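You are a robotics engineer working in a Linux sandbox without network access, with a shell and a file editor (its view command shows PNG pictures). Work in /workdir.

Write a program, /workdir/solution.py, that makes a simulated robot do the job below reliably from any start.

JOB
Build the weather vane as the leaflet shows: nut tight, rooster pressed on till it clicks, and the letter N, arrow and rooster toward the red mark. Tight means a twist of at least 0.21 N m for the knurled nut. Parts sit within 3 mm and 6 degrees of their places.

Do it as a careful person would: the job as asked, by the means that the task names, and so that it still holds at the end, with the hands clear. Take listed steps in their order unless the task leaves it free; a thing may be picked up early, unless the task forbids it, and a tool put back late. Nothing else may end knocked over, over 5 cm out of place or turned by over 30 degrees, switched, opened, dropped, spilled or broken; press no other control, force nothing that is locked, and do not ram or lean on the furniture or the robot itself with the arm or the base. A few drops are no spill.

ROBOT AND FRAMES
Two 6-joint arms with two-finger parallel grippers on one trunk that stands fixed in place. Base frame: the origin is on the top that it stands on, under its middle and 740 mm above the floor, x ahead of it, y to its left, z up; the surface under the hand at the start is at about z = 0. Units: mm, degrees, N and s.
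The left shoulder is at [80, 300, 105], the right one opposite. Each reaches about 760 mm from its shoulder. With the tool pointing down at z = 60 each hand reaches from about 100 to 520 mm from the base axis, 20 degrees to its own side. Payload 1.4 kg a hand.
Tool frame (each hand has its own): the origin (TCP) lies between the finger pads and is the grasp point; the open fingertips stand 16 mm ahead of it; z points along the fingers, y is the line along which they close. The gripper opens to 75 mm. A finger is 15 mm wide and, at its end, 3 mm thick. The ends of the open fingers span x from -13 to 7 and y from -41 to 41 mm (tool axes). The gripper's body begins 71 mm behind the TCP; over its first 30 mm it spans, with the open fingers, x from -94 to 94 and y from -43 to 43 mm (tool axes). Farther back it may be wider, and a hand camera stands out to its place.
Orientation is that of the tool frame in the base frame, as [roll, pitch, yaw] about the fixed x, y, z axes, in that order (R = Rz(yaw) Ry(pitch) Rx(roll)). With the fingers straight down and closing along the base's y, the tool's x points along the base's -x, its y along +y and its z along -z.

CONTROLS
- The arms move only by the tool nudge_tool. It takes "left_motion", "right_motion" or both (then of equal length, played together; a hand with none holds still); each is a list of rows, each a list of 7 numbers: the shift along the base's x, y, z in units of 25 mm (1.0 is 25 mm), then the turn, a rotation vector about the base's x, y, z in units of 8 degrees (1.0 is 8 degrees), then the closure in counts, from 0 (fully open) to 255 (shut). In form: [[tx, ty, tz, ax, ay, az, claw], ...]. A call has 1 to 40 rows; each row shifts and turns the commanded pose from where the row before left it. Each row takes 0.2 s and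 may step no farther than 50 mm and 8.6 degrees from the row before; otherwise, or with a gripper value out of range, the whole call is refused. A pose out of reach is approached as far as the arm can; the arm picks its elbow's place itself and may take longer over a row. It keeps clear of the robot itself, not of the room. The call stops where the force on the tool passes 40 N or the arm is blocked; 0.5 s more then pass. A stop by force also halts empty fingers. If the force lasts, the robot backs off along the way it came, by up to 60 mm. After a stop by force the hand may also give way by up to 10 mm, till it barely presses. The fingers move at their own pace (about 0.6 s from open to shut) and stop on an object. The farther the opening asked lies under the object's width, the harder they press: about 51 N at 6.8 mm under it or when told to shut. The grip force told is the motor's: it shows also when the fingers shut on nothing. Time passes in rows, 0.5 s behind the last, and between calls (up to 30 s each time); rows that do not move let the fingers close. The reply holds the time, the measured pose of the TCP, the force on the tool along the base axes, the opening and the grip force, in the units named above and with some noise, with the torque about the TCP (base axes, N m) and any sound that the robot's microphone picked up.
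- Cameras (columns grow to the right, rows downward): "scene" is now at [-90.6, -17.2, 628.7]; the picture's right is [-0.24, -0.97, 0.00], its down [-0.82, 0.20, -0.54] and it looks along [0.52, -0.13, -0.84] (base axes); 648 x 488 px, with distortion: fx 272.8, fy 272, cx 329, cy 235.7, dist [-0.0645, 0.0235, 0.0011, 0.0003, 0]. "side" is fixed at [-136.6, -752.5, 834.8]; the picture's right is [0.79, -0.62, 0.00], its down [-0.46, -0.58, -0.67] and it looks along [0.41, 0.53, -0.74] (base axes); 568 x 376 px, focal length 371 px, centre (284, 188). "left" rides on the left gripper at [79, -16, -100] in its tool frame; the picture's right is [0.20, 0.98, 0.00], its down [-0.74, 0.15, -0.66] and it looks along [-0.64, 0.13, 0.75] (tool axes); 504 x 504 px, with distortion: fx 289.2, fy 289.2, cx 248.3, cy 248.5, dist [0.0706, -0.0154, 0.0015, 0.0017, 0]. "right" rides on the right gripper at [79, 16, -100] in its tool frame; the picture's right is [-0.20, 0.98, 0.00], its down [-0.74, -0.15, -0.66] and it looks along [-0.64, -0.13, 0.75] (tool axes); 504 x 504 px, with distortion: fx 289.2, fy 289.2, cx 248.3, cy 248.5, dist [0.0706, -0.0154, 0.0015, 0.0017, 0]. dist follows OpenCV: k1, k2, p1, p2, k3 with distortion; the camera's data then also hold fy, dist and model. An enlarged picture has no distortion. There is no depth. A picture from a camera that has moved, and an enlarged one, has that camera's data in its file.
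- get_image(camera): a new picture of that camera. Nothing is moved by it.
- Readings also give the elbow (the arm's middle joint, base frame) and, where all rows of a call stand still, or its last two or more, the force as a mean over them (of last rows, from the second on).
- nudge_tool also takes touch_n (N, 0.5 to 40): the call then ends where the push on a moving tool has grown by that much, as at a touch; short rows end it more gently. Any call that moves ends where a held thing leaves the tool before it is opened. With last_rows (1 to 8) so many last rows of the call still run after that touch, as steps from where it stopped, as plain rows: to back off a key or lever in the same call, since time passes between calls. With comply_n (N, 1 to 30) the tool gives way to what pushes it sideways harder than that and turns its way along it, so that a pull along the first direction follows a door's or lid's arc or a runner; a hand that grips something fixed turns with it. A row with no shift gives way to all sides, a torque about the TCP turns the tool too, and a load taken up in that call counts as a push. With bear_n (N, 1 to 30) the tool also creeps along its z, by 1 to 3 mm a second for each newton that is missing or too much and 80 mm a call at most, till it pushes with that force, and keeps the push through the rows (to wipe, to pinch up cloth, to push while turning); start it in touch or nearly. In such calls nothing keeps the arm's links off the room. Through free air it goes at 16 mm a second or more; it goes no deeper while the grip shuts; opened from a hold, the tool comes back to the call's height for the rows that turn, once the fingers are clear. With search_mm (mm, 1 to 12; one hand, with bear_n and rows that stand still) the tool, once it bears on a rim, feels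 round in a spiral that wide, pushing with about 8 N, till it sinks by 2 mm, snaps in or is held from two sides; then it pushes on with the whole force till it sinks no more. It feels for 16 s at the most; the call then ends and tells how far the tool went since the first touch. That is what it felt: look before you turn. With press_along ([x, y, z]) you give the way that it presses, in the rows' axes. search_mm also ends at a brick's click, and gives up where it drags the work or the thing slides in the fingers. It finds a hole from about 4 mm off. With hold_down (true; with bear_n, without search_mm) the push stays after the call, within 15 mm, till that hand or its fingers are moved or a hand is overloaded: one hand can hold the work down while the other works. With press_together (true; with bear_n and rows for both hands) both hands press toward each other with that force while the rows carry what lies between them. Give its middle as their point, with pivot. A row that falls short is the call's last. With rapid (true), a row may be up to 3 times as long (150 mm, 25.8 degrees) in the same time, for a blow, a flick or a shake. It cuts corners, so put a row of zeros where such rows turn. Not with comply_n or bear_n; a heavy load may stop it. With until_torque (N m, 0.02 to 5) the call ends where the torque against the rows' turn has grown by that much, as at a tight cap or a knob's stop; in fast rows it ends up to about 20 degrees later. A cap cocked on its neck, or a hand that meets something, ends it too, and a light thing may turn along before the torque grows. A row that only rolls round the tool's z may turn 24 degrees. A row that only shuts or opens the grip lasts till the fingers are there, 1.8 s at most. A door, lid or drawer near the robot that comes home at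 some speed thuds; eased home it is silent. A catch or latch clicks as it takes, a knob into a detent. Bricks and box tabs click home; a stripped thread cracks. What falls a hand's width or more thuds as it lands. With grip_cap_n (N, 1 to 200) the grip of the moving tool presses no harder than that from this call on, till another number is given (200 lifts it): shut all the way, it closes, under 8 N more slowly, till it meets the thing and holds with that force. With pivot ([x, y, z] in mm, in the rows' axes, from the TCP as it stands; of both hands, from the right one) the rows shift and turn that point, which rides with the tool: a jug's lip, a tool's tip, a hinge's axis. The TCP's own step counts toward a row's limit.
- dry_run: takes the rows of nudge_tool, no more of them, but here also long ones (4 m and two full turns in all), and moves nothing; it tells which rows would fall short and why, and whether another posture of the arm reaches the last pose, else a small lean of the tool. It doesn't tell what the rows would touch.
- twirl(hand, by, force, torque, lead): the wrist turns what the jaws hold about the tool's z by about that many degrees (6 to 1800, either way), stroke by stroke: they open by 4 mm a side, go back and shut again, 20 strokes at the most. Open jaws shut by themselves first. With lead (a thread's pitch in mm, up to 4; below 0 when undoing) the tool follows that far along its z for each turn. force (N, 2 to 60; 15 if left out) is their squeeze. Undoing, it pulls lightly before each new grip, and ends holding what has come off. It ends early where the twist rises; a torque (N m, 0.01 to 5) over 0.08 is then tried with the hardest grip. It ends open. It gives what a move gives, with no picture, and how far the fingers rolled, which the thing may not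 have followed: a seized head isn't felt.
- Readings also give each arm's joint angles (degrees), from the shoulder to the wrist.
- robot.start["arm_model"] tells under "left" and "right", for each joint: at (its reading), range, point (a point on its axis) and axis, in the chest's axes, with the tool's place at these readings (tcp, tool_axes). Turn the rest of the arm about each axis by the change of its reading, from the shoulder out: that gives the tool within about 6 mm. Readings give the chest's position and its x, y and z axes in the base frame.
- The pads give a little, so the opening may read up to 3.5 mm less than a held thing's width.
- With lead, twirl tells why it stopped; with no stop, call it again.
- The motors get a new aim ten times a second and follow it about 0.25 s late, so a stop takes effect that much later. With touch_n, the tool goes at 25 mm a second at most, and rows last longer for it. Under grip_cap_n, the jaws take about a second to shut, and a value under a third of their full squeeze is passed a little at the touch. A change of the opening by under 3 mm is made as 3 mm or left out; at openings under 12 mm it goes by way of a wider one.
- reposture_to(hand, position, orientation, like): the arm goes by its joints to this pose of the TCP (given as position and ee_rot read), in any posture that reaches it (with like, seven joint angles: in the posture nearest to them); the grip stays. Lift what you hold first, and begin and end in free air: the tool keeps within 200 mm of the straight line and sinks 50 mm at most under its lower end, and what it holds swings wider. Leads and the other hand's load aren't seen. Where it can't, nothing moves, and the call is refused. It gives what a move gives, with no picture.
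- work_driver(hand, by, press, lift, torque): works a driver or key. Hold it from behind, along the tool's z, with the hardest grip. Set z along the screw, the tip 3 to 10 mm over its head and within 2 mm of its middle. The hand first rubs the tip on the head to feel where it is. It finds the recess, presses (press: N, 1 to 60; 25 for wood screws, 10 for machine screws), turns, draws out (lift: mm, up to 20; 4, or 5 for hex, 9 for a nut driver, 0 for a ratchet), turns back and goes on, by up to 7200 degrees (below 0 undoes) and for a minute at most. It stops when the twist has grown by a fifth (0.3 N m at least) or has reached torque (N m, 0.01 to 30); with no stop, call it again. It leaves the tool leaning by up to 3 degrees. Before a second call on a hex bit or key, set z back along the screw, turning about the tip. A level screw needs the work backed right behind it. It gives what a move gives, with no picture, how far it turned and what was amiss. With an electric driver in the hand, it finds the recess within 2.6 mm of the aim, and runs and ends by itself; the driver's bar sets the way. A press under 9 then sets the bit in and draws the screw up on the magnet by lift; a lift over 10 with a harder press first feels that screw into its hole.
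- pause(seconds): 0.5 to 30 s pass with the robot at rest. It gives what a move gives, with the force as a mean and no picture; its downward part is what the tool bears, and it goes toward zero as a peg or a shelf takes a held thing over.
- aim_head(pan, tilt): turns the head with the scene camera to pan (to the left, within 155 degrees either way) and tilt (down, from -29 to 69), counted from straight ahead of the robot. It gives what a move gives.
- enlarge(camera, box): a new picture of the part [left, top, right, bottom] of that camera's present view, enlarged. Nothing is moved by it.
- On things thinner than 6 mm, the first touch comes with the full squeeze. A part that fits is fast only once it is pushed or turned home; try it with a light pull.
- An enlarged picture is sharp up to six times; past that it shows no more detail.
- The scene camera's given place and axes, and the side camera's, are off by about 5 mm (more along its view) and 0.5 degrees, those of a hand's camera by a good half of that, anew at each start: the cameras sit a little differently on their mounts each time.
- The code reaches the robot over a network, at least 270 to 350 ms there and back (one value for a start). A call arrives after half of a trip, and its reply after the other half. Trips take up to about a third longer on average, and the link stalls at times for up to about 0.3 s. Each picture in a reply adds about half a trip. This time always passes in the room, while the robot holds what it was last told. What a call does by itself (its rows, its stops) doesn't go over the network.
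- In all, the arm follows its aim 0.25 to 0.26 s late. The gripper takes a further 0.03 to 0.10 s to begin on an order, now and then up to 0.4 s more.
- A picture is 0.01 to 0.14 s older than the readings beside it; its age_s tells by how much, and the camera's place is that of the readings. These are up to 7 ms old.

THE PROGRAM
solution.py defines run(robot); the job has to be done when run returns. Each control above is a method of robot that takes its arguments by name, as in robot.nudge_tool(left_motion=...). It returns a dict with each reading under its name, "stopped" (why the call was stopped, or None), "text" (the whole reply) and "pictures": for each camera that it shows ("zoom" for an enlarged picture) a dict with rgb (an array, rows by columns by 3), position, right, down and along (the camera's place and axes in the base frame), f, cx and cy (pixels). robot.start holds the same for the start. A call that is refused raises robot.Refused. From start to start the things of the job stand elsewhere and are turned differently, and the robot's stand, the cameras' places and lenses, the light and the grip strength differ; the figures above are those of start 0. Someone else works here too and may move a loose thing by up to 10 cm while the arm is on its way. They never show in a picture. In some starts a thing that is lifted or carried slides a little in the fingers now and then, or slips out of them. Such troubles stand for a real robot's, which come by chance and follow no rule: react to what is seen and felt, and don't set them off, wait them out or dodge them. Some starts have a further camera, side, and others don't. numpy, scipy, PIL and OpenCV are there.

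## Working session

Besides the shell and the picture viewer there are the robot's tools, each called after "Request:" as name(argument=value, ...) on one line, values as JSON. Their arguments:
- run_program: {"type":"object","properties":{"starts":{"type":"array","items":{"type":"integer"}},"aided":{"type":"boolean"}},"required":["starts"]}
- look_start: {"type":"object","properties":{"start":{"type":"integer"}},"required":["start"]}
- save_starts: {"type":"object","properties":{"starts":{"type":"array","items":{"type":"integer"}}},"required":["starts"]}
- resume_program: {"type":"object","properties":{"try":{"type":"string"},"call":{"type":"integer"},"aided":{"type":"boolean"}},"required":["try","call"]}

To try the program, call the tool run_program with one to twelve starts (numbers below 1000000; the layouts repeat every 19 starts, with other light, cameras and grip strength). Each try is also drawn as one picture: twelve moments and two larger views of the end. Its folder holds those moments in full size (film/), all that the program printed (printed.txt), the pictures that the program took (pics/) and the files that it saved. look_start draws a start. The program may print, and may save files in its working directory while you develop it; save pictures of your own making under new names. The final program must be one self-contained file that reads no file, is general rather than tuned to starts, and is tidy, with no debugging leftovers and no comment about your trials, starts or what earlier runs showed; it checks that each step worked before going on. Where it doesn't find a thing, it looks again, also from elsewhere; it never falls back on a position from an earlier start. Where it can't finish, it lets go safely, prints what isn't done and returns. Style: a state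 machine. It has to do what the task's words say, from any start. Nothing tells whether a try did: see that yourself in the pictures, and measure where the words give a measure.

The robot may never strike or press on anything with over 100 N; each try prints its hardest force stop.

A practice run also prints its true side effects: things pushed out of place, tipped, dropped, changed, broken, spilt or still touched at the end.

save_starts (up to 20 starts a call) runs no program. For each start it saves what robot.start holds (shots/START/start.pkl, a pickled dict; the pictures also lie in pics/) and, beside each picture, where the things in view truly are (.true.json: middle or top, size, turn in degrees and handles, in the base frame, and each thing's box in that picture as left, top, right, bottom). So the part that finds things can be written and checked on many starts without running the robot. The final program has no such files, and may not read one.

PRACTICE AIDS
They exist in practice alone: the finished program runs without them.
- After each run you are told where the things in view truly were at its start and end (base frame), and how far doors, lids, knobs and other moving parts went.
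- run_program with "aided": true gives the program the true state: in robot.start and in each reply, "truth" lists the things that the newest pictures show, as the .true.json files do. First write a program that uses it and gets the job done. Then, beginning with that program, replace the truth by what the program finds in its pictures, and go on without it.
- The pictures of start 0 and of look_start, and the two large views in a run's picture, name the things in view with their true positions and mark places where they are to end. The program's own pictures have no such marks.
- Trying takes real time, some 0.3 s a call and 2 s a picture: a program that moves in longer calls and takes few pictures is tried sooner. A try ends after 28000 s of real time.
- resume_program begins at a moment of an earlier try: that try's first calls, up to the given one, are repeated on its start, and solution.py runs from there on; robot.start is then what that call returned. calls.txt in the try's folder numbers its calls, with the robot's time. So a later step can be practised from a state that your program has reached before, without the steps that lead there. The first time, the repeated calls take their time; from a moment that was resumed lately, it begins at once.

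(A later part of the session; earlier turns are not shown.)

```bash
cd /workdir && wc -l src/*.py dev/*.py && ls runs | tail -5
```

```text
    18 src/s00_head.py
   161 src/s10_geom.py
   215 src/s20_shape.py
   124 src/s25_parts.py
   219 src/s30_vision.py
   119 src/s32_detect.py
   218 src/s35_belief.py
   136 src/s40_plan.py
   185 src/s50_rig.py
   223 src/s55_grips.py
   126 src/s58_search.py
   162 src/s60_skills.py
   211 src/s65_turn.py
   172 src/s70_job.py
     8 dev/bp.py
    17 dev/c1.py
    22 dev/c2.py
    13 dev/c3.py
    29 dev/cal15.py
    14 dev/d1.py
    90 dev/devrob.py
    63 dev/dv.py
     8 dev/ed.py
    11 dev/f1.py
    34 dev/f2.py
     6 dev/f3.py
    17 dev/f4.py
    16 dev/f5.py
    13 dev/f6.py
   106 dev/harness.py
    50 dev/kin.py
     4 dev/lib.py
    11 dev/lint.py
    46 dev/m1.py
    31 dev/m2.py
    36 dev/mv.py
    65 dev/oldfit.py
    18 dev/p1.py
    20 dev/p2.py
    28 dev/p3.py
    18 dev/q1.py
    18 dev/q2.py
    14 dev/q3.py
     7 dev/q4.py
    14 dev/r1.py
    11 dev/r2.py
    13 dev/refit.py
    39 dev/sim.py
     4 dev/sol_dev.py
    17 dev/t1.py
    39 dev/t2.py
    30 dev/t3.py
     7 dev/t4.py
    12 dev/t5.py
    35 dev/t6.py
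    19 dev/t7.py
  3362 total
020_start21
020_start22
021_start4
021_start9
022_start4
```

```bash
cd /workdir && cat src/s00_head.py src/s10_geom.py src/s20_shape.py src/s25_parts.py
```

```text
"""Builds the weather vane of the leaflet with two arms."""
import copy
import functools
import itertools

import cv2
import numpy as np
from scipy.spatial.transform import Rotation

DEG = np.pi / 180
UP = np.array([0.0, 0.0, 1.0])
HANDS = ("right", "left")


class Trouble(Exception):
    """A step did not work out."""


# ---------------------------------------------------------------- poses

def _turn(angle, i, j):
    """Rotation matrices that turn axis i toward axis j; angle (degrees) may be an array."""
    angle = np.asarray(angle, float) * DEG
    m = np.zeros(angle.shape + (3, 3))
    m[..., 3 - i - j, 3 - i - j] = 1
    m[..., i, i] = m[..., j, j] = np.cos(angle)
    m[..., j, i] = np.sin(angle)
    m[..., i, j] = -m[..., j, i]
    return m


def rx(angle):
    return _turn(angle, 1, 2)


def ry(angle):
    return _turn(angle, 2, 0)


def rz(angle):
    return _turn(angle, 0, 1)


def pose(rot=np.eye(3), at=(0, 0, 0)):
    m = np.eye(4)
    m[:3, :3], m[:3, 3] = rot, at
    return m


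def spin(angle):
    return pose(rz(angle))


def shift(x=0.0, y=0.0, z=0.0):
    return pose(at=(x, y, z))


def inverse(m):
    return pose(m[:3, :3].T, -m[:3, :3].T @ m[:3, 3])


def carry(m, points):
    return np.asarray(points, float) @ m[:3, :3].T + m[:3, 3]


def to_rotvec(rot):
    return Rotation.from_matrix(rot).as_rotvec() / DEG


def from_rotvec(vector):
    return cv2.Rodrigues(np.asarray(vector, float) * DEG)[0]


def twist(six):
    """The pose made of a shift (mm) and a rotation vector (degrees)."""
    return pose(from_rotvec(six[3:]), six[:3])


def moved(m, six):
    """Pose m shifted along, and turned on the spot about, the outer frame's axes."""
    return pose(from_rotvec(six[3:]) @ m[:3, :3], m[:3, 3] + six[:3])


def difference(a, b):
    """The six numbers for which moved(b, six) is a."""
    return np.r_[a[:3, 3] - b[:3, 3], to_rotvec(a[:3, :3] @ b[:3, :3].T)]


def norm(v):
    return np.linalg.norm(v, axis=-1)


def unit(v):
    v = np.asarray(v, float)
    return v / np.maximum(norm(v), 1e-9)[..., None]


def dot(a, b):
    return (a * b).sum(-1)


def wrap(angle, period=360):
    return (angle + period / 2) % period - period / 2


def heading(m):
    return np.arctan2(m[1, 0], m[0, 0]) / DEG


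def lean(m):
    return np.arccos(np.clip(m[2, 2], -1, 1)) / DEG


# ---------------------------------------------------------------- arm kinematics

FINGERS_DOWN = np.diag([-1.0, 1.0, -1.0])
SIDE = {"right": 1, "left": -1}
SHOULDER = {hand: np.array([60.0, -300.0 * side, 105.0]) for hand, side in SIDE.items()}
UPPER_ARM = np.array([0.0, 0.0, 264.0])
FOREARM = np.array([-60.0, 0.0, 245.0])
WRIST = np.array([0.0, 0.0, -73.9])
HAND = np.array([44.0, 0.0, 166.3])
STIFFNESS = np.array([500, 500, 500, 10, 10, 10])  # N m to the radian
LIMITS = {hand: np.array([sorted((-148 * side, 173 * side)), (-88, 118), (2, 175), (-88, 88), (-88, 88), (-118, 118)], float)
          for hand, side in SIDE.items()}


def tool_pose(at, yaw=0.0, tilt=0.0):
    """Fingers down, closing level; a positive tilt swings the fingertips toward yaw and lowers the camera."""
    return pose(rz(yaw) @ ry(-tilt) @ FINGERS_DOWN, at)


def links(hand, q):
    """Origin and axes of upper arm, forearm, wrist and tool; q may hold many sets of joint angles."""
    q = np.asarray(q, float)
    base = rz(q[..., 0])
    upper = base @ ry(q[..., 1])
    fore = upper @ ry(q[..., 2])
    wrist = fore @ ry(q[..., 3] - 180)
    tool = wrist @ rx(q[..., 4]) @ rz(q[..., 5]) @ FINGERS_DOWN
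    shoulder = SHOULDER[hand] + 20 * base[..., 0]
    elbow = shoulder + upper @ UPPER_ARM
    joint = elbow + fore @ FOREARM
    return (shoulder, upper), (elbow, fore), (joint, wrist), (joint + wrist @ WRIST + tool @ HAND, tool)


def forward(hand, q):
    at, rot = links(hand, q)[3]
    return pose(rot, at)


def backward(hand, m):
    """Joint angles that put the tool at pose m (or at many poses); where the arm is too short it is fully stretched."""
    joint = m[..., :3, 3] - m[..., :3, :3] @ HAND - SHOULDER[hand]
    swing = np.arctan2(joint[..., 1], joint[..., 0]) / DEG
    rot = rz(-swing) @ m[..., :3, :3] @ FINGERS_DOWN
    pitch = np.arctan2(rot[..., 0, 2], rot[..., 2, 2]) / DEG
    wrist = ry(pitch) @ WRIST
    out, up = norm(joint[..., :2]) - 20 - wrist[..., 0], joint[..., 2] - wrist[..., 2]
    a, b = norm(UPPER_ARM), norm(FOREARM)
    bend = np.arccos(np.clip((out * out + up * up - a * a - b * b) / (2 * a * b), -1, 1))
    shoulder = (np.arctan2(out, up) - np.arctan2(b * np.sin(bend), a + b * np.cos(bend))) / DEG
    elbow = (bend - np.arctan2(FOREARM[0], FOREARM[2])) / DEG
    return np.stack([swing, shoulder, elbow, pitch + 180 - shoulder - elbow, np.arcsin(np.clip(-rot[..., 1, 2], -1, 1)) / DEG,
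                     np.arctan2(rot[..., 1, 0], rot[..., 1, 1]) / DEG], -1)


def give(hand, q, point):
    """Degrees by which the joints' aims must lead for each newton pressed down at a point (given in the tool's frame)."""
    at, rot = links(hand, q[..., None, :] + np.r_[np.zeros((1, 6)), 0.01 * np.eye(6)])[3]
    height = at[..., 2] + dot(rot[..., 2, :], point[..., None, :])
    return (height[..., :1] - height[..., 1:]) / 0.01 / 1000 / DEG ** 2 / STIFFNESS


def joint_room(hand, q):
    """Degrees left to the nearest joint limit; the elbow also keeps away from full stretch."""
    return np.minimum(np.minimum(q - LIMITS[hand][:, 0], LIMITS[hand][:, 1] - q).min(-1), q[..., 2] - 28)


# ---------------------------------------------------------------- shapes

BLACK, COPPER, BRASS, STEEL, WOOD, RED, GREEN, TABLE = range(8)
UPRIGHT = pose(rx(90))  # an outline drawn in x and y stands up in x and z


def rectangle(length, width, x=0.0, y=0.0):
    return np.array([(-1, -1), (1, -1), (1, 1), (-1, 1)]) * (length / 2, width / 2) + (x, y)


def triangulate(outline):
    """Ear clipping of an anticlockwise outline, as index triples."""
    def area(a, b, c):
        return (b[0] - a[0]) * (c[1] - a[1]) - (b[1] - a[1]) * (c[0] - a[0])

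    left, found = list(range(len(outline))), []
    while len(left) > 2:
        for k in range(len(left)):
            ear = left[k - 2], left[k - 1], left[k]
            a, b, c = outline[list(ear)]
            if area(a, b, c) > 0 and not any(min(area(a, b, p), area(b, c, p), area(c, a, p)) > 0
                                             for p in outline[[i for i in left if i not in ear]]):
                break
        found.append(ear)
        left.remove(ear[1])
    return found


class Solid:
    """An obstacle: a box, or (with two sizes) a cylinder, about the origin of a frame."""

    def __init__(self, frame, *size):
        self.frame, self.half = frame, np.array(size, float) / 2

    def at(self, frame):
        return Solid(frame @ self.frame, *(2 * self.half))

    def distance(self, points):
        local = (points - self.frame[:3, 3]) @ self.frame[:3, :3]
        if len(self.half) == 2:
            local = np.stack([norm(local[..., :2]), local[..., 2]], -1)
        beyond = np.abs(local) - self.half
        return norm(np.maximum(beyond, 0)) + np.minimum(beyond.max(-1), 0)


def block(length, width, low, high, x=0.0, y=0.0):
    return Solid(shift(x, y, (low + high) / 2), length, width, high - low)


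def post(diameter, low, high, x=0.0, y=0.0):
    return Solid(shift(x, y, (low + high) / 2), diameter, high - low)


class Shape:
    """A thing's edges, to be matched in pictures, its faces, which hide edges, and solids that enclose it."""

    def __init__(self, step=1.5, round=False):
        self.step, self.round = step, round
        self.sharp = np.zeros((0, 13))   # point, tangent, both faces' normals, colour
        self.smooth = np.zeros((0, 10))  # point on an axis, axis, radius, normal (radial, axial), colour
        self.faces = np.zeros((0, 3, 3))
        self.sphere = None
        self.solids = []

    def _sharp(self, frame, colour, points, *directions):
        rot = frame[:3, :3].T
        columns = [carry(frame, points)] + [np.broadcast_to(d, points.shape) @ rot for d in directions]
        self.sharp = np.vstack([self.sharp, np.c_[np.hstack(columns), np.full(len(points), colour)]])

    def _fractions(self, length):
        count = max(1, int(round(length / self.step)))
        return ((np.arange(count) + 0.5) / count)[:, None]

    def edge(self, a, b, one, other, colour, frame=np.eye(4)):
        a, b = np.asarray(a, float), np.asarray(b, float)
        self._sharp(frame, colour, a + (b - a) * self._fractions(norm(b - a)), unit(b - a), one, other)
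        return self

    def mark(self, outline, z, colour, frame=np.eye(4)):
        """An outline on a face: paint, or the rim of a hole."""
        for a, b in zip(outline, np.roll(outline, -1, 0)):
            self.edge((*a, z), (*b, z), UP, UP, colour, frame)
        return self

    def loft(self, sections, colour, frame=np.eye(4)):
        """A body through level sections, each an (outline, z), listed from below; the outlines run anticlockwise."""
        rings = np.array([np.c_[outline, np.full(len(outline), z)] for outline, z in sections], float)
        ahead = np.roll(rings, -1, 1)
        walls = unit(np.cross(ahead[1:] - rings[:-1], rings[1:] - ahead[:-1]))
        ends = np.tile(UP, (1, rings.shape[1], 1))
        normals = np.concatenate([-ends, walls, ends])
        for k, n in np.ndindex(rings.shape[:2]):
            if normals[k, n] @ normals[k + 1, n] < 0.85:
                self.edge(rings[k, n], ahead[k, n], normals[k, n], normals[k + 1, n], colour, frame)
            if k and normals[k, n] @ normals[k, n - 1] < 0.85:
                self.edge(rings[k - 1, n], rings[k, n], normals[k, n], normals[k, n - 1], colour, frame)
        low, high = rings.min((0, 1)), rings.max((0, 1))
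        self.solids.append(Solid(frame @ shift(*(low + high) / 2), *(high - low)))
        ears = np.array(triangulate(rings[0, :, :2]))
        faces = [np.stack(corners, 2).reshape(-1, 3, 3) for corners in
                 ((rings[:-1], ahead[:-1], ahead[1:]), (rings[:-1], ahead[1:], rings[1:]))]
        self.faces = np.vstack([self.faces, carry(frame, np.vstack(faces + [rings[-1][ears], rings[0][ears[:, ::-1]]]))])
        return self

    def prism(self, outline, low, high, colour, frame=np.eye(4)):
        outline = np.asarray(outline, float)
        if cv2.contourArea(outline.astype(np.float32), True) < 0:
            outline = outline[::-1]
        return self.loft([(outline, low), (outline, high)], colour, frame)

    def box(self, length, width, low, high, colour, x=0.0, y=0.0, frame=np.eye(4)):
        return self.prism(rectangle(length, width, x, y), low, high, colour, frame)

    def ring(self, radius, z, colour, frame=np.eye(4), one=(0, 1), other=(0, 1)):
        """A circular edge between two faces with the given (radial, axial) normals."""
        out = rz(360 * self._fractions(2 * np.pi * radius)[:, 0])[..., 0]
        self._sharp(frame, colour, out * radius + z * UP, np.cross(UP, out),
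                    out * one[0] + UP * one[1], out * other[0] + UP * other[1])
        return self

    def lathe(self, profile, colour, frame=np.eye(4), hides=True):
        """A turned body; profile lists (radius, z) from below."""
        profile = np.array([(0, profile[0][1]), *profile, (0, profile[-1][1])], float)
        normals = unit(np.diff(profile, axis=0)[:, ::-1] * (1, -1))
        for k in range(1, len(profile) - 1):
            if normals[k - 1] @ normals[k] < 0.85 and profile[k, 0] > 1:
                self.ring(*profile[k], colour, frame, normals[k - 1], normals[k])
        for a, b, normal in zip(profile, profile[1:], normals):
            if normal[0] > 0.05:
                r, z = (a + (b - a) * self._fractions(norm(b - a))).T
                rest = np.tile([*normal, colour], (len(r), 1))
                rows = np.c_[carry(frame, z[:, None] * UP), np.tile(frame[:3, 2], (len(r), 1)), r, rest]
                self.smooth = np.vstack([self.smooth, rows])
        return self._turned_faces(profile, frame) if hides else self

    def _turned_faces(self, profile, frame):
        self.solids.append(post(2 * profile[:, 0].max(), profile[0, 1], profile[-1, 1]).at(frame))
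        spokes = rz(np.linspace(0, 360, 13))[..., 0]
        grid = spokes * profile[:, None, :1] + UP * profile[:, None, 1:]
        a, b, c, d = grid[:-1, :-1], grid[:-1, 1:], grid[1:, 1:], grid[1:, :-1]
        faces = np.vstack([np.stack(corners, 2).reshape(-1, 3, 3) for corners in ((a, b, c), (a, c, d))])
        self.faces = np.vstack([self.faces, carry(frame, faces)])
        return self

    def ball(self, radius, height, colour):
        """A sphere with flat top and bottom."""
        self.sphere = radius, height / 2, colour
        angles = np.linspace(-1, 1, 6) * np.arcsin(height / 2 / radius)
        normals = np.c_[np.cos(angles), np.sin(angles)]
        profile = normals * radius + (0, height / 2)
        self.ring(*profile[0], colour, one=normals[0], other=(0, -1)).ring(*profile[-1], colour, one=normals[-1])
        return self._turned_faces(np.vstack([(0, 0), profile, (0, height)]), np.eye(4))

    def add(self, other, frame):
        self._sharp(frame, other.sharp[:, 12], *(other.sharp[:, k:k + 3] for k in (0, 3, 6, 9)))
        smooth = np.c_[carry(frame, other.smooth[:, :3]), other.smooth[:, 3:6] @ frame[:3, :3].T, other.smooth[:, 6:]]
        self.smooth = np.vstack([self.smooth, smooth])
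        self.faces = np.vstack([self.faces, carry(frame, other.faces)])
        self.solids += [solid.at(frame) for solid in other.solids]
        return self

    def hull(self, spacing=6):
        """Sparse points that span the shape."""
        points = self.sharp[:, :3]
        if self.sphere:
            points = np.vstack([points, self.faces.reshape(-1, 3)])
        points = np.vstack([points, self.smooth[:, :3]])
        return points[np.unique(np.round(points / spacing), axis=0, return_index=True)[1]]

    def outline_from(self, eye):
        """Edge points that face the eye, the normals of their planes of sight, colours, and which lie on the outline."""
        point, tangent, one, other = (self.sharp[:, k:k + 3] for k in (0, 3, 6, 9))
        sight = unit(eye - point)
        facing = np.c_[dot(one, sight), dot(other, sight)]
        keep = facing.max(1) > 0.02
        normal = unit(np.cross(tangent, sight))
        normal *= np.where(dot(normal, one + other) < 0, -1, 1)[:, None]
        found = [(point[keep], normal[keep], self.sharp[keep, 12], facing.min(1)[keep] <= 0.02)]
        centre, axis = self.smooth[:, :3], self.smooth[:, 3:6]
        radius, radial, axial, colour = self.smooth[:, 6:].T
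        height = dot(eye - centre, axis)
        across = eye - centre - height[:, None] * axis
        cosine = (radial * radius - axial * height) / (radial * norm(across) + 1e-9)
        keep = np.abs(cosine) < 1
        for sign in (1, -1):
            sine = sign * np.sqrt(np.maximum(1 - cosine ** 2, 0))
            out = unit(across) * cosine[:, None] + np.cross(axis, unit(across)) * sine[:, None]
            found.append(((centre + out * radius[:, None])[keep], (out * radial[:, None] + axis * axial[:, None])[keep],
                          colour[keep], np.ones(keep.sum(), bool)))
        if self.sphere:
            radius, middle, colour = self.sphere
            sight, cosine = unit(eye - middle * UP), min(radius / norm(eye - middle * UP), 1)
            circle = rz(360 * self._fractions(2 * np.pi * radius)[:, 0])[..., 0][:, :2] @ np.linalg.svd(sight[None])[2][1:]
            normal = sight * cosine + circle * np.sqrt(1 - cosine ** 2)
            normal = normal[np.abs(normal[:, 2]) * radius < middle]
            found.append((normal * radius + middle * UP, normal, np.full(len(normal), colour), np.ones(len(normal), bool)))
        return [np.concatenate(column) for column in zip(*found)]


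def hidden(points, faces, slack=0.8):
    """Which points lie behind a face; both are given in a camera's frame."""
    if not len(points) or not len(faces):
        return np.zeros(len(points), bool)
    spots = points[:, :2] / points[:, 2:]
    beside = ((faces[..., :2] < spots.min(0) * faces[..., 2:]).all(1) | (faces[..., :2] > spots.max(0) * faces[..., 2:]).all(1))
    faces = faces[~beside.any(1) & (faces[..., 2].min(1) < points[:, 2].max())]
    normals = np.cross(faces[:, 1] - faces[:, 0], faces[:, 2] - faces[:, 0])
    offsets = dot(normals, faces[:, 0])
    faces, normals, offsets = (a[offsets < -1e-6] for a in (faces, normals, offsets))
    inside = points @ normals.T * (1 - slack / norm(points))[:, None] < offsets
    for k in range(3):
        inside &= points @ np.cross(faces[:, k - 1], faces[:, k]).T <= 0
    return inside.any(1)


# ---------------------------------------------------------------- the kit, the room and the hand

def outline(text):
    return np.array(text.split(), float).reshape(-1, 2)


LETTER_OUTLINES = {
    "S": outline("""-14.5 13.7 -14.5 10.3 -7 4.7 8.4 4.5 15.2 11.8 11.8 22.7 -5.8 29.1 -7 32.9 -3.1 36.5 4.1 36.5 10.5 32.4
        13.6 33.6 14.2 36.9 6.6 42.4 -6 42.5 -13.6 35.4 -10.3 24.1 6.7 18.2 8.4 13.7 4.8 10 -4.1 10.1 -11.1 15.1"""),
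    "N": outline("-15 5.7 -12 4.3 -9 5.7 -9 30.3 9.6 5.5 12 4.3 15 5.7 15 40.9 12 42.3 9 40.9 9 16.3 -9.6 41.1 -12 42.3 -15 40.9"),
    "W": outline("""-11.8 4.7 -6.2 4.7 0 21.7 6.2 4.7 11.8 4.7 20.2 40.6 17.5 42.6 14.2 41.9 8.4 17.4 2.8 32.4 -2.8 32.4
        -8.4 17.4 -14.2 41.9 -17.5 42.6 -20.2 40.6"""),
    "E": outline("""-13.2 7.6 -11.7 6.1 13.4 6.1 14.8 9.1 13.4 12.1 -7.2 12.1 -7.2 21.6 9.2 21.6 10.5 24.6 9.2 27.6 -7.2 27.6
        -7.2 37.1 13.4 37.1 14.8 40.1 13.4 43.1 -11.7 43.1 -13.2 41.6""")}
ROOSTER_OUTLINE = outline("""-5.5 23.2 10.1 23 25.2 32.9 31.3 47.7 30.6 50.7 33.4 79.2 42.6 80.8 33 86 29.5 90.2
    21.1 89.2 10.3 56.5 -10 54.2 -19.9 77.9 -33.9 94.2 -49.4 91.6 -59.4 78 -57.4 74.2 -53.3 73.6 -44.9 84.3 -37.8 85.6
    -33.5 80.1 -35.6 77.7 -40.4 80.5 -42.9 80.5 -55.1 68.8 -58.6 54.9 -55.5 52 -51.1 52.7 -46.8 66.2 -41.8 71 -36.2 67.3
    -36.2 64.3 -39.7 65.3 -41.9 64.3 -50.3 52.7 -50.4 39.6 -46.6 37.9 -42.7 39.6 -42.6 50.1 -38.7 55.5 -33.5 54.1
    -23.6 40.9 -19.9 32.4""")
ROOSTER_COMB = outline("18.9 86.7 15.6 96.5 22 91.6 23.6 100.1 27.9 90.8 33.7 97.5 32.7 86.3")
ROOSTER_LEG = outline("-5.5 23.2 -7 15.8 -5.1 4.5 -1.2 4.5 -3 16.1 -1.4 23.2")
RED_MARK = outline("41 20.2 41 -20.2 81.8 0")
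SHEET = pose(rx(62))
SLOTS = {"mast": shift(80, 45, 43), "rooster": shift(-50, 45, 26), "S": shift(-90, -45, 26), "N": shift(-30, -45, 26),
         "W": shift(30, -45, 26), "E": shift(90, -45, 26)}


def square(side):
    return rectangle(side, side)


def tenon(shape, length, width, depth, chamfer, colour):
    return shape.loft([(rectangle(length - 2 * chamfer, width - 2 * chamfer), -depth),
                       (rectangle(length, width), chamfer - depth), (rectangle(length, width), 0)], colour)


def base_shape():
    shape = Shape(2).box(169.4, 129.5, 0, 14, WOOD).box(69.6, 69.6, 14, 19, BLACK).box(25.6, 25.6, 19, 55.5, BLACK)
    for x, y in square(2):
        shape.lathe([(4.2, 14), (4.2, 15.4)], STEEL, shift(72.5 * x, 52.3 * y), False)
        shape.lathe([(4.5, 19), (4.5, 20.2)], STEEL, shift(26.2 * x, 26.2 * y), False)
    return shape.mark(square(15.6), 55.5, BLACK).mark(RED_MARK, 14, RED)


def holder_shape():
    shape = Shape(3).box(249.4, 149.6, 0, 10, WOOD)
    for name, slot in SLOTS.items():
        length, width = {"mast": (31, 31), "rooster": (34, 24)}.get(name, (30.5, 23.5))
        shape.box(length, width, 10, slot[2, 3] - 1, WOOD, *slot[:2, 3])
    return shape


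def mast_shape():
    shape = tenon(Shape(1.5), 11.6, 11.6, 32.2, 2, STEEL).lathe([(14, 0), (14, 5.2)], STEEL)
    shape.loft([(square(11.5), 5.2), (square(11.5), 126), (square(8.2), 128.3)], STEEL)
    return shape.lathe([(3.75, 128.3), (3.75, 146.6)], STEEL).lathe([(3.05, 146.6), (3.05, 173.7), (1.45, 176)], STEEL)


def cross_shape():
    shape = Shape(1.5).box(24.8, 24.8, 0, 24, BLACK).mark(square(13.3), 24, BLACK)
    for turn in (pose(rz(angle)) for angle in range(0, 360, 90)):
        shape.box(64, 7.7, 0.3, 7.6, BLACK, 44.4, frame=turn).box(17.6, 13.6, 0, 18, BLACK, 85.2, frame=turn)
        shape.mark(rectangle(14.8, 10.8, 85.2), 18, BLACK, turn)
    return shape


def letter_shape(name):
    shape = tenon(Shape(1), 10, 6, 13, 1.2, BRASS).box(29.8, 6.6, 0, 4.9, BRASS)
    return shape.prism(LETTER_OUTLINES[name], -2.95, 2.95, BRASS, UPRIGHT)


def arrow_shape():
    shape = Shape(1.5).lathe([(10.85, 0), (10.85, 31.8)], BLACK).box(21.8, 13.6, 31.8, 46, BLACK)
    shape.mark(rectangle(16.5, 8.3), 46, BLACK).box(81, 6.2, 21.1, 27.5, BLACK, 51.4).box(54, 6.2, 21.1, 27.5, BLACK, -37.9)
    shape.prism(outline("92 7.8 135.5 24.3 92 40.8"), -2, 2, BLACK, UPRIGHT)
    tail = outline("-64.8 27.5 -77.8 43 -122 43 -106 24.3 -122 5.6 -77.8 5.6 -64.8 21.1")
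    return shape.prism(tail, -2, 2, BLACK, UPRIGHT)


def rooster_shape():
    shape = tenon(Shape(1.5), 14, 6, 12, 1.2, COPPER).box(25.7, 7.6, 0, 4.8, COPPER)
    shape.prism(ROOSTER_OUTLINE, -3.95, 3.95, COPPER, UPRIGHT).prism(ROOSTER_COMB, -2, 2, RED, UPRIGHT)
    for x in (0, 10):
        shape.prism(ROOSTER_LEG + (x, 0), -3, 3, COPPER, UPRIGHT)
    return shape


def finger_shape(gap):
    """The blades of both fingers, in the tool frame."""
    shape = Shape(1.5)
    for side in (1, -1):
        sections = []
        for z, near, far, back, thick in ((-46, 10.9, -47.5, 4, 26), (-20.2, 8.1, -31.7, 10, 5.7), (15, 4.7, -6.4, 5.9, 2.5)):
            corners = np.array([(far, 0), (near, 0), (back, thick), (far + 1, thick)]) + (0, gap / 2)
            sections.append(((corners * (1, side))[::side], z))
        shape.loft(sections, BLACK)
    shape.sharp = shape.sharp[shape.sharp[:, 2] > -35]
    return shape


def hand_faces(hand, gap):
    """A slightly generous hull of the hand and its camera, which hides things from other cameras."""
    shape = Shape(100).box(108, 92, -105, -66, BLACK, -42).box(72, 72, -215, -105, BLACK, -44)
    shape.box(34, 34, -118, -84, BLACK, 79, 16 * SIDE[hand]).box(80, 22, -140, -112, BLACK, 28, 8 * SIDE[hand])
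    for side in (1, -1):
        shape.loft([(rectangle(108, 28, -42, side * (gap / 2 + 13)), -66), (rectangle(62, 27, -19, side * (gap / 2 + 13)), -45),
                    (rectangle(43, 7, -12, side * (gap / 2 + 3)), -19), (rectangle(15, 4, -1, side * (gap / 2 + 1.6)), 16)], BLACK)
    return shape.faces


ARM_FACES = (Shape(100).box(95, 95, -60, 310, BLACK).faces, Shape(100).box(95, 85, -45, 280, BLACK, -48).faces,
             Shape(100).box(125, 75, -110, 20, BLACK, 30).faces)
SHAPES = {
    "base": base_shape(), "holder": holder_shape(), "mast": mast_shape(), "cross": cross_shape(),
    "sleeve": Shape(1, True).lathe([(14, 0), (14, 25)], BLACK).ring(9.3, 25, BLACK),
    "large ball": Shape(1, True).ball(28, 50.2, COPPER).ring(9.25, 50.2, COPPER),
    "small ball": Shape(1, True).ball(20, 31.8, COPPER).ring(9.15, 31.8, COPPER),
    "nut": Shape(1, True).lathe([(15.35, 0), (15.35, 14)], BRASS).ring(4.2, 14, BRASS),
    "arrow": arrow_shape(), "rooster": rooster_shape(), **{name: letter_shape(name) for name in LETTER_OUTLINES},
    "can": Shape(50).box(250, 160, 0, 205, GREEN, 20).box(270, 40, 0, 305, GREEN, 20).box(220, 50, 20, 305, GREEN, -205),
    "leaflet": Shape(50).box(430, 305, -20, 5, WOOD, 0, 148, SHEET),
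    "stand": Shape(2).box(70, 60, 0, 10, WOOD).lathe([(3, 10), (3, 32)], STEEL)}
```

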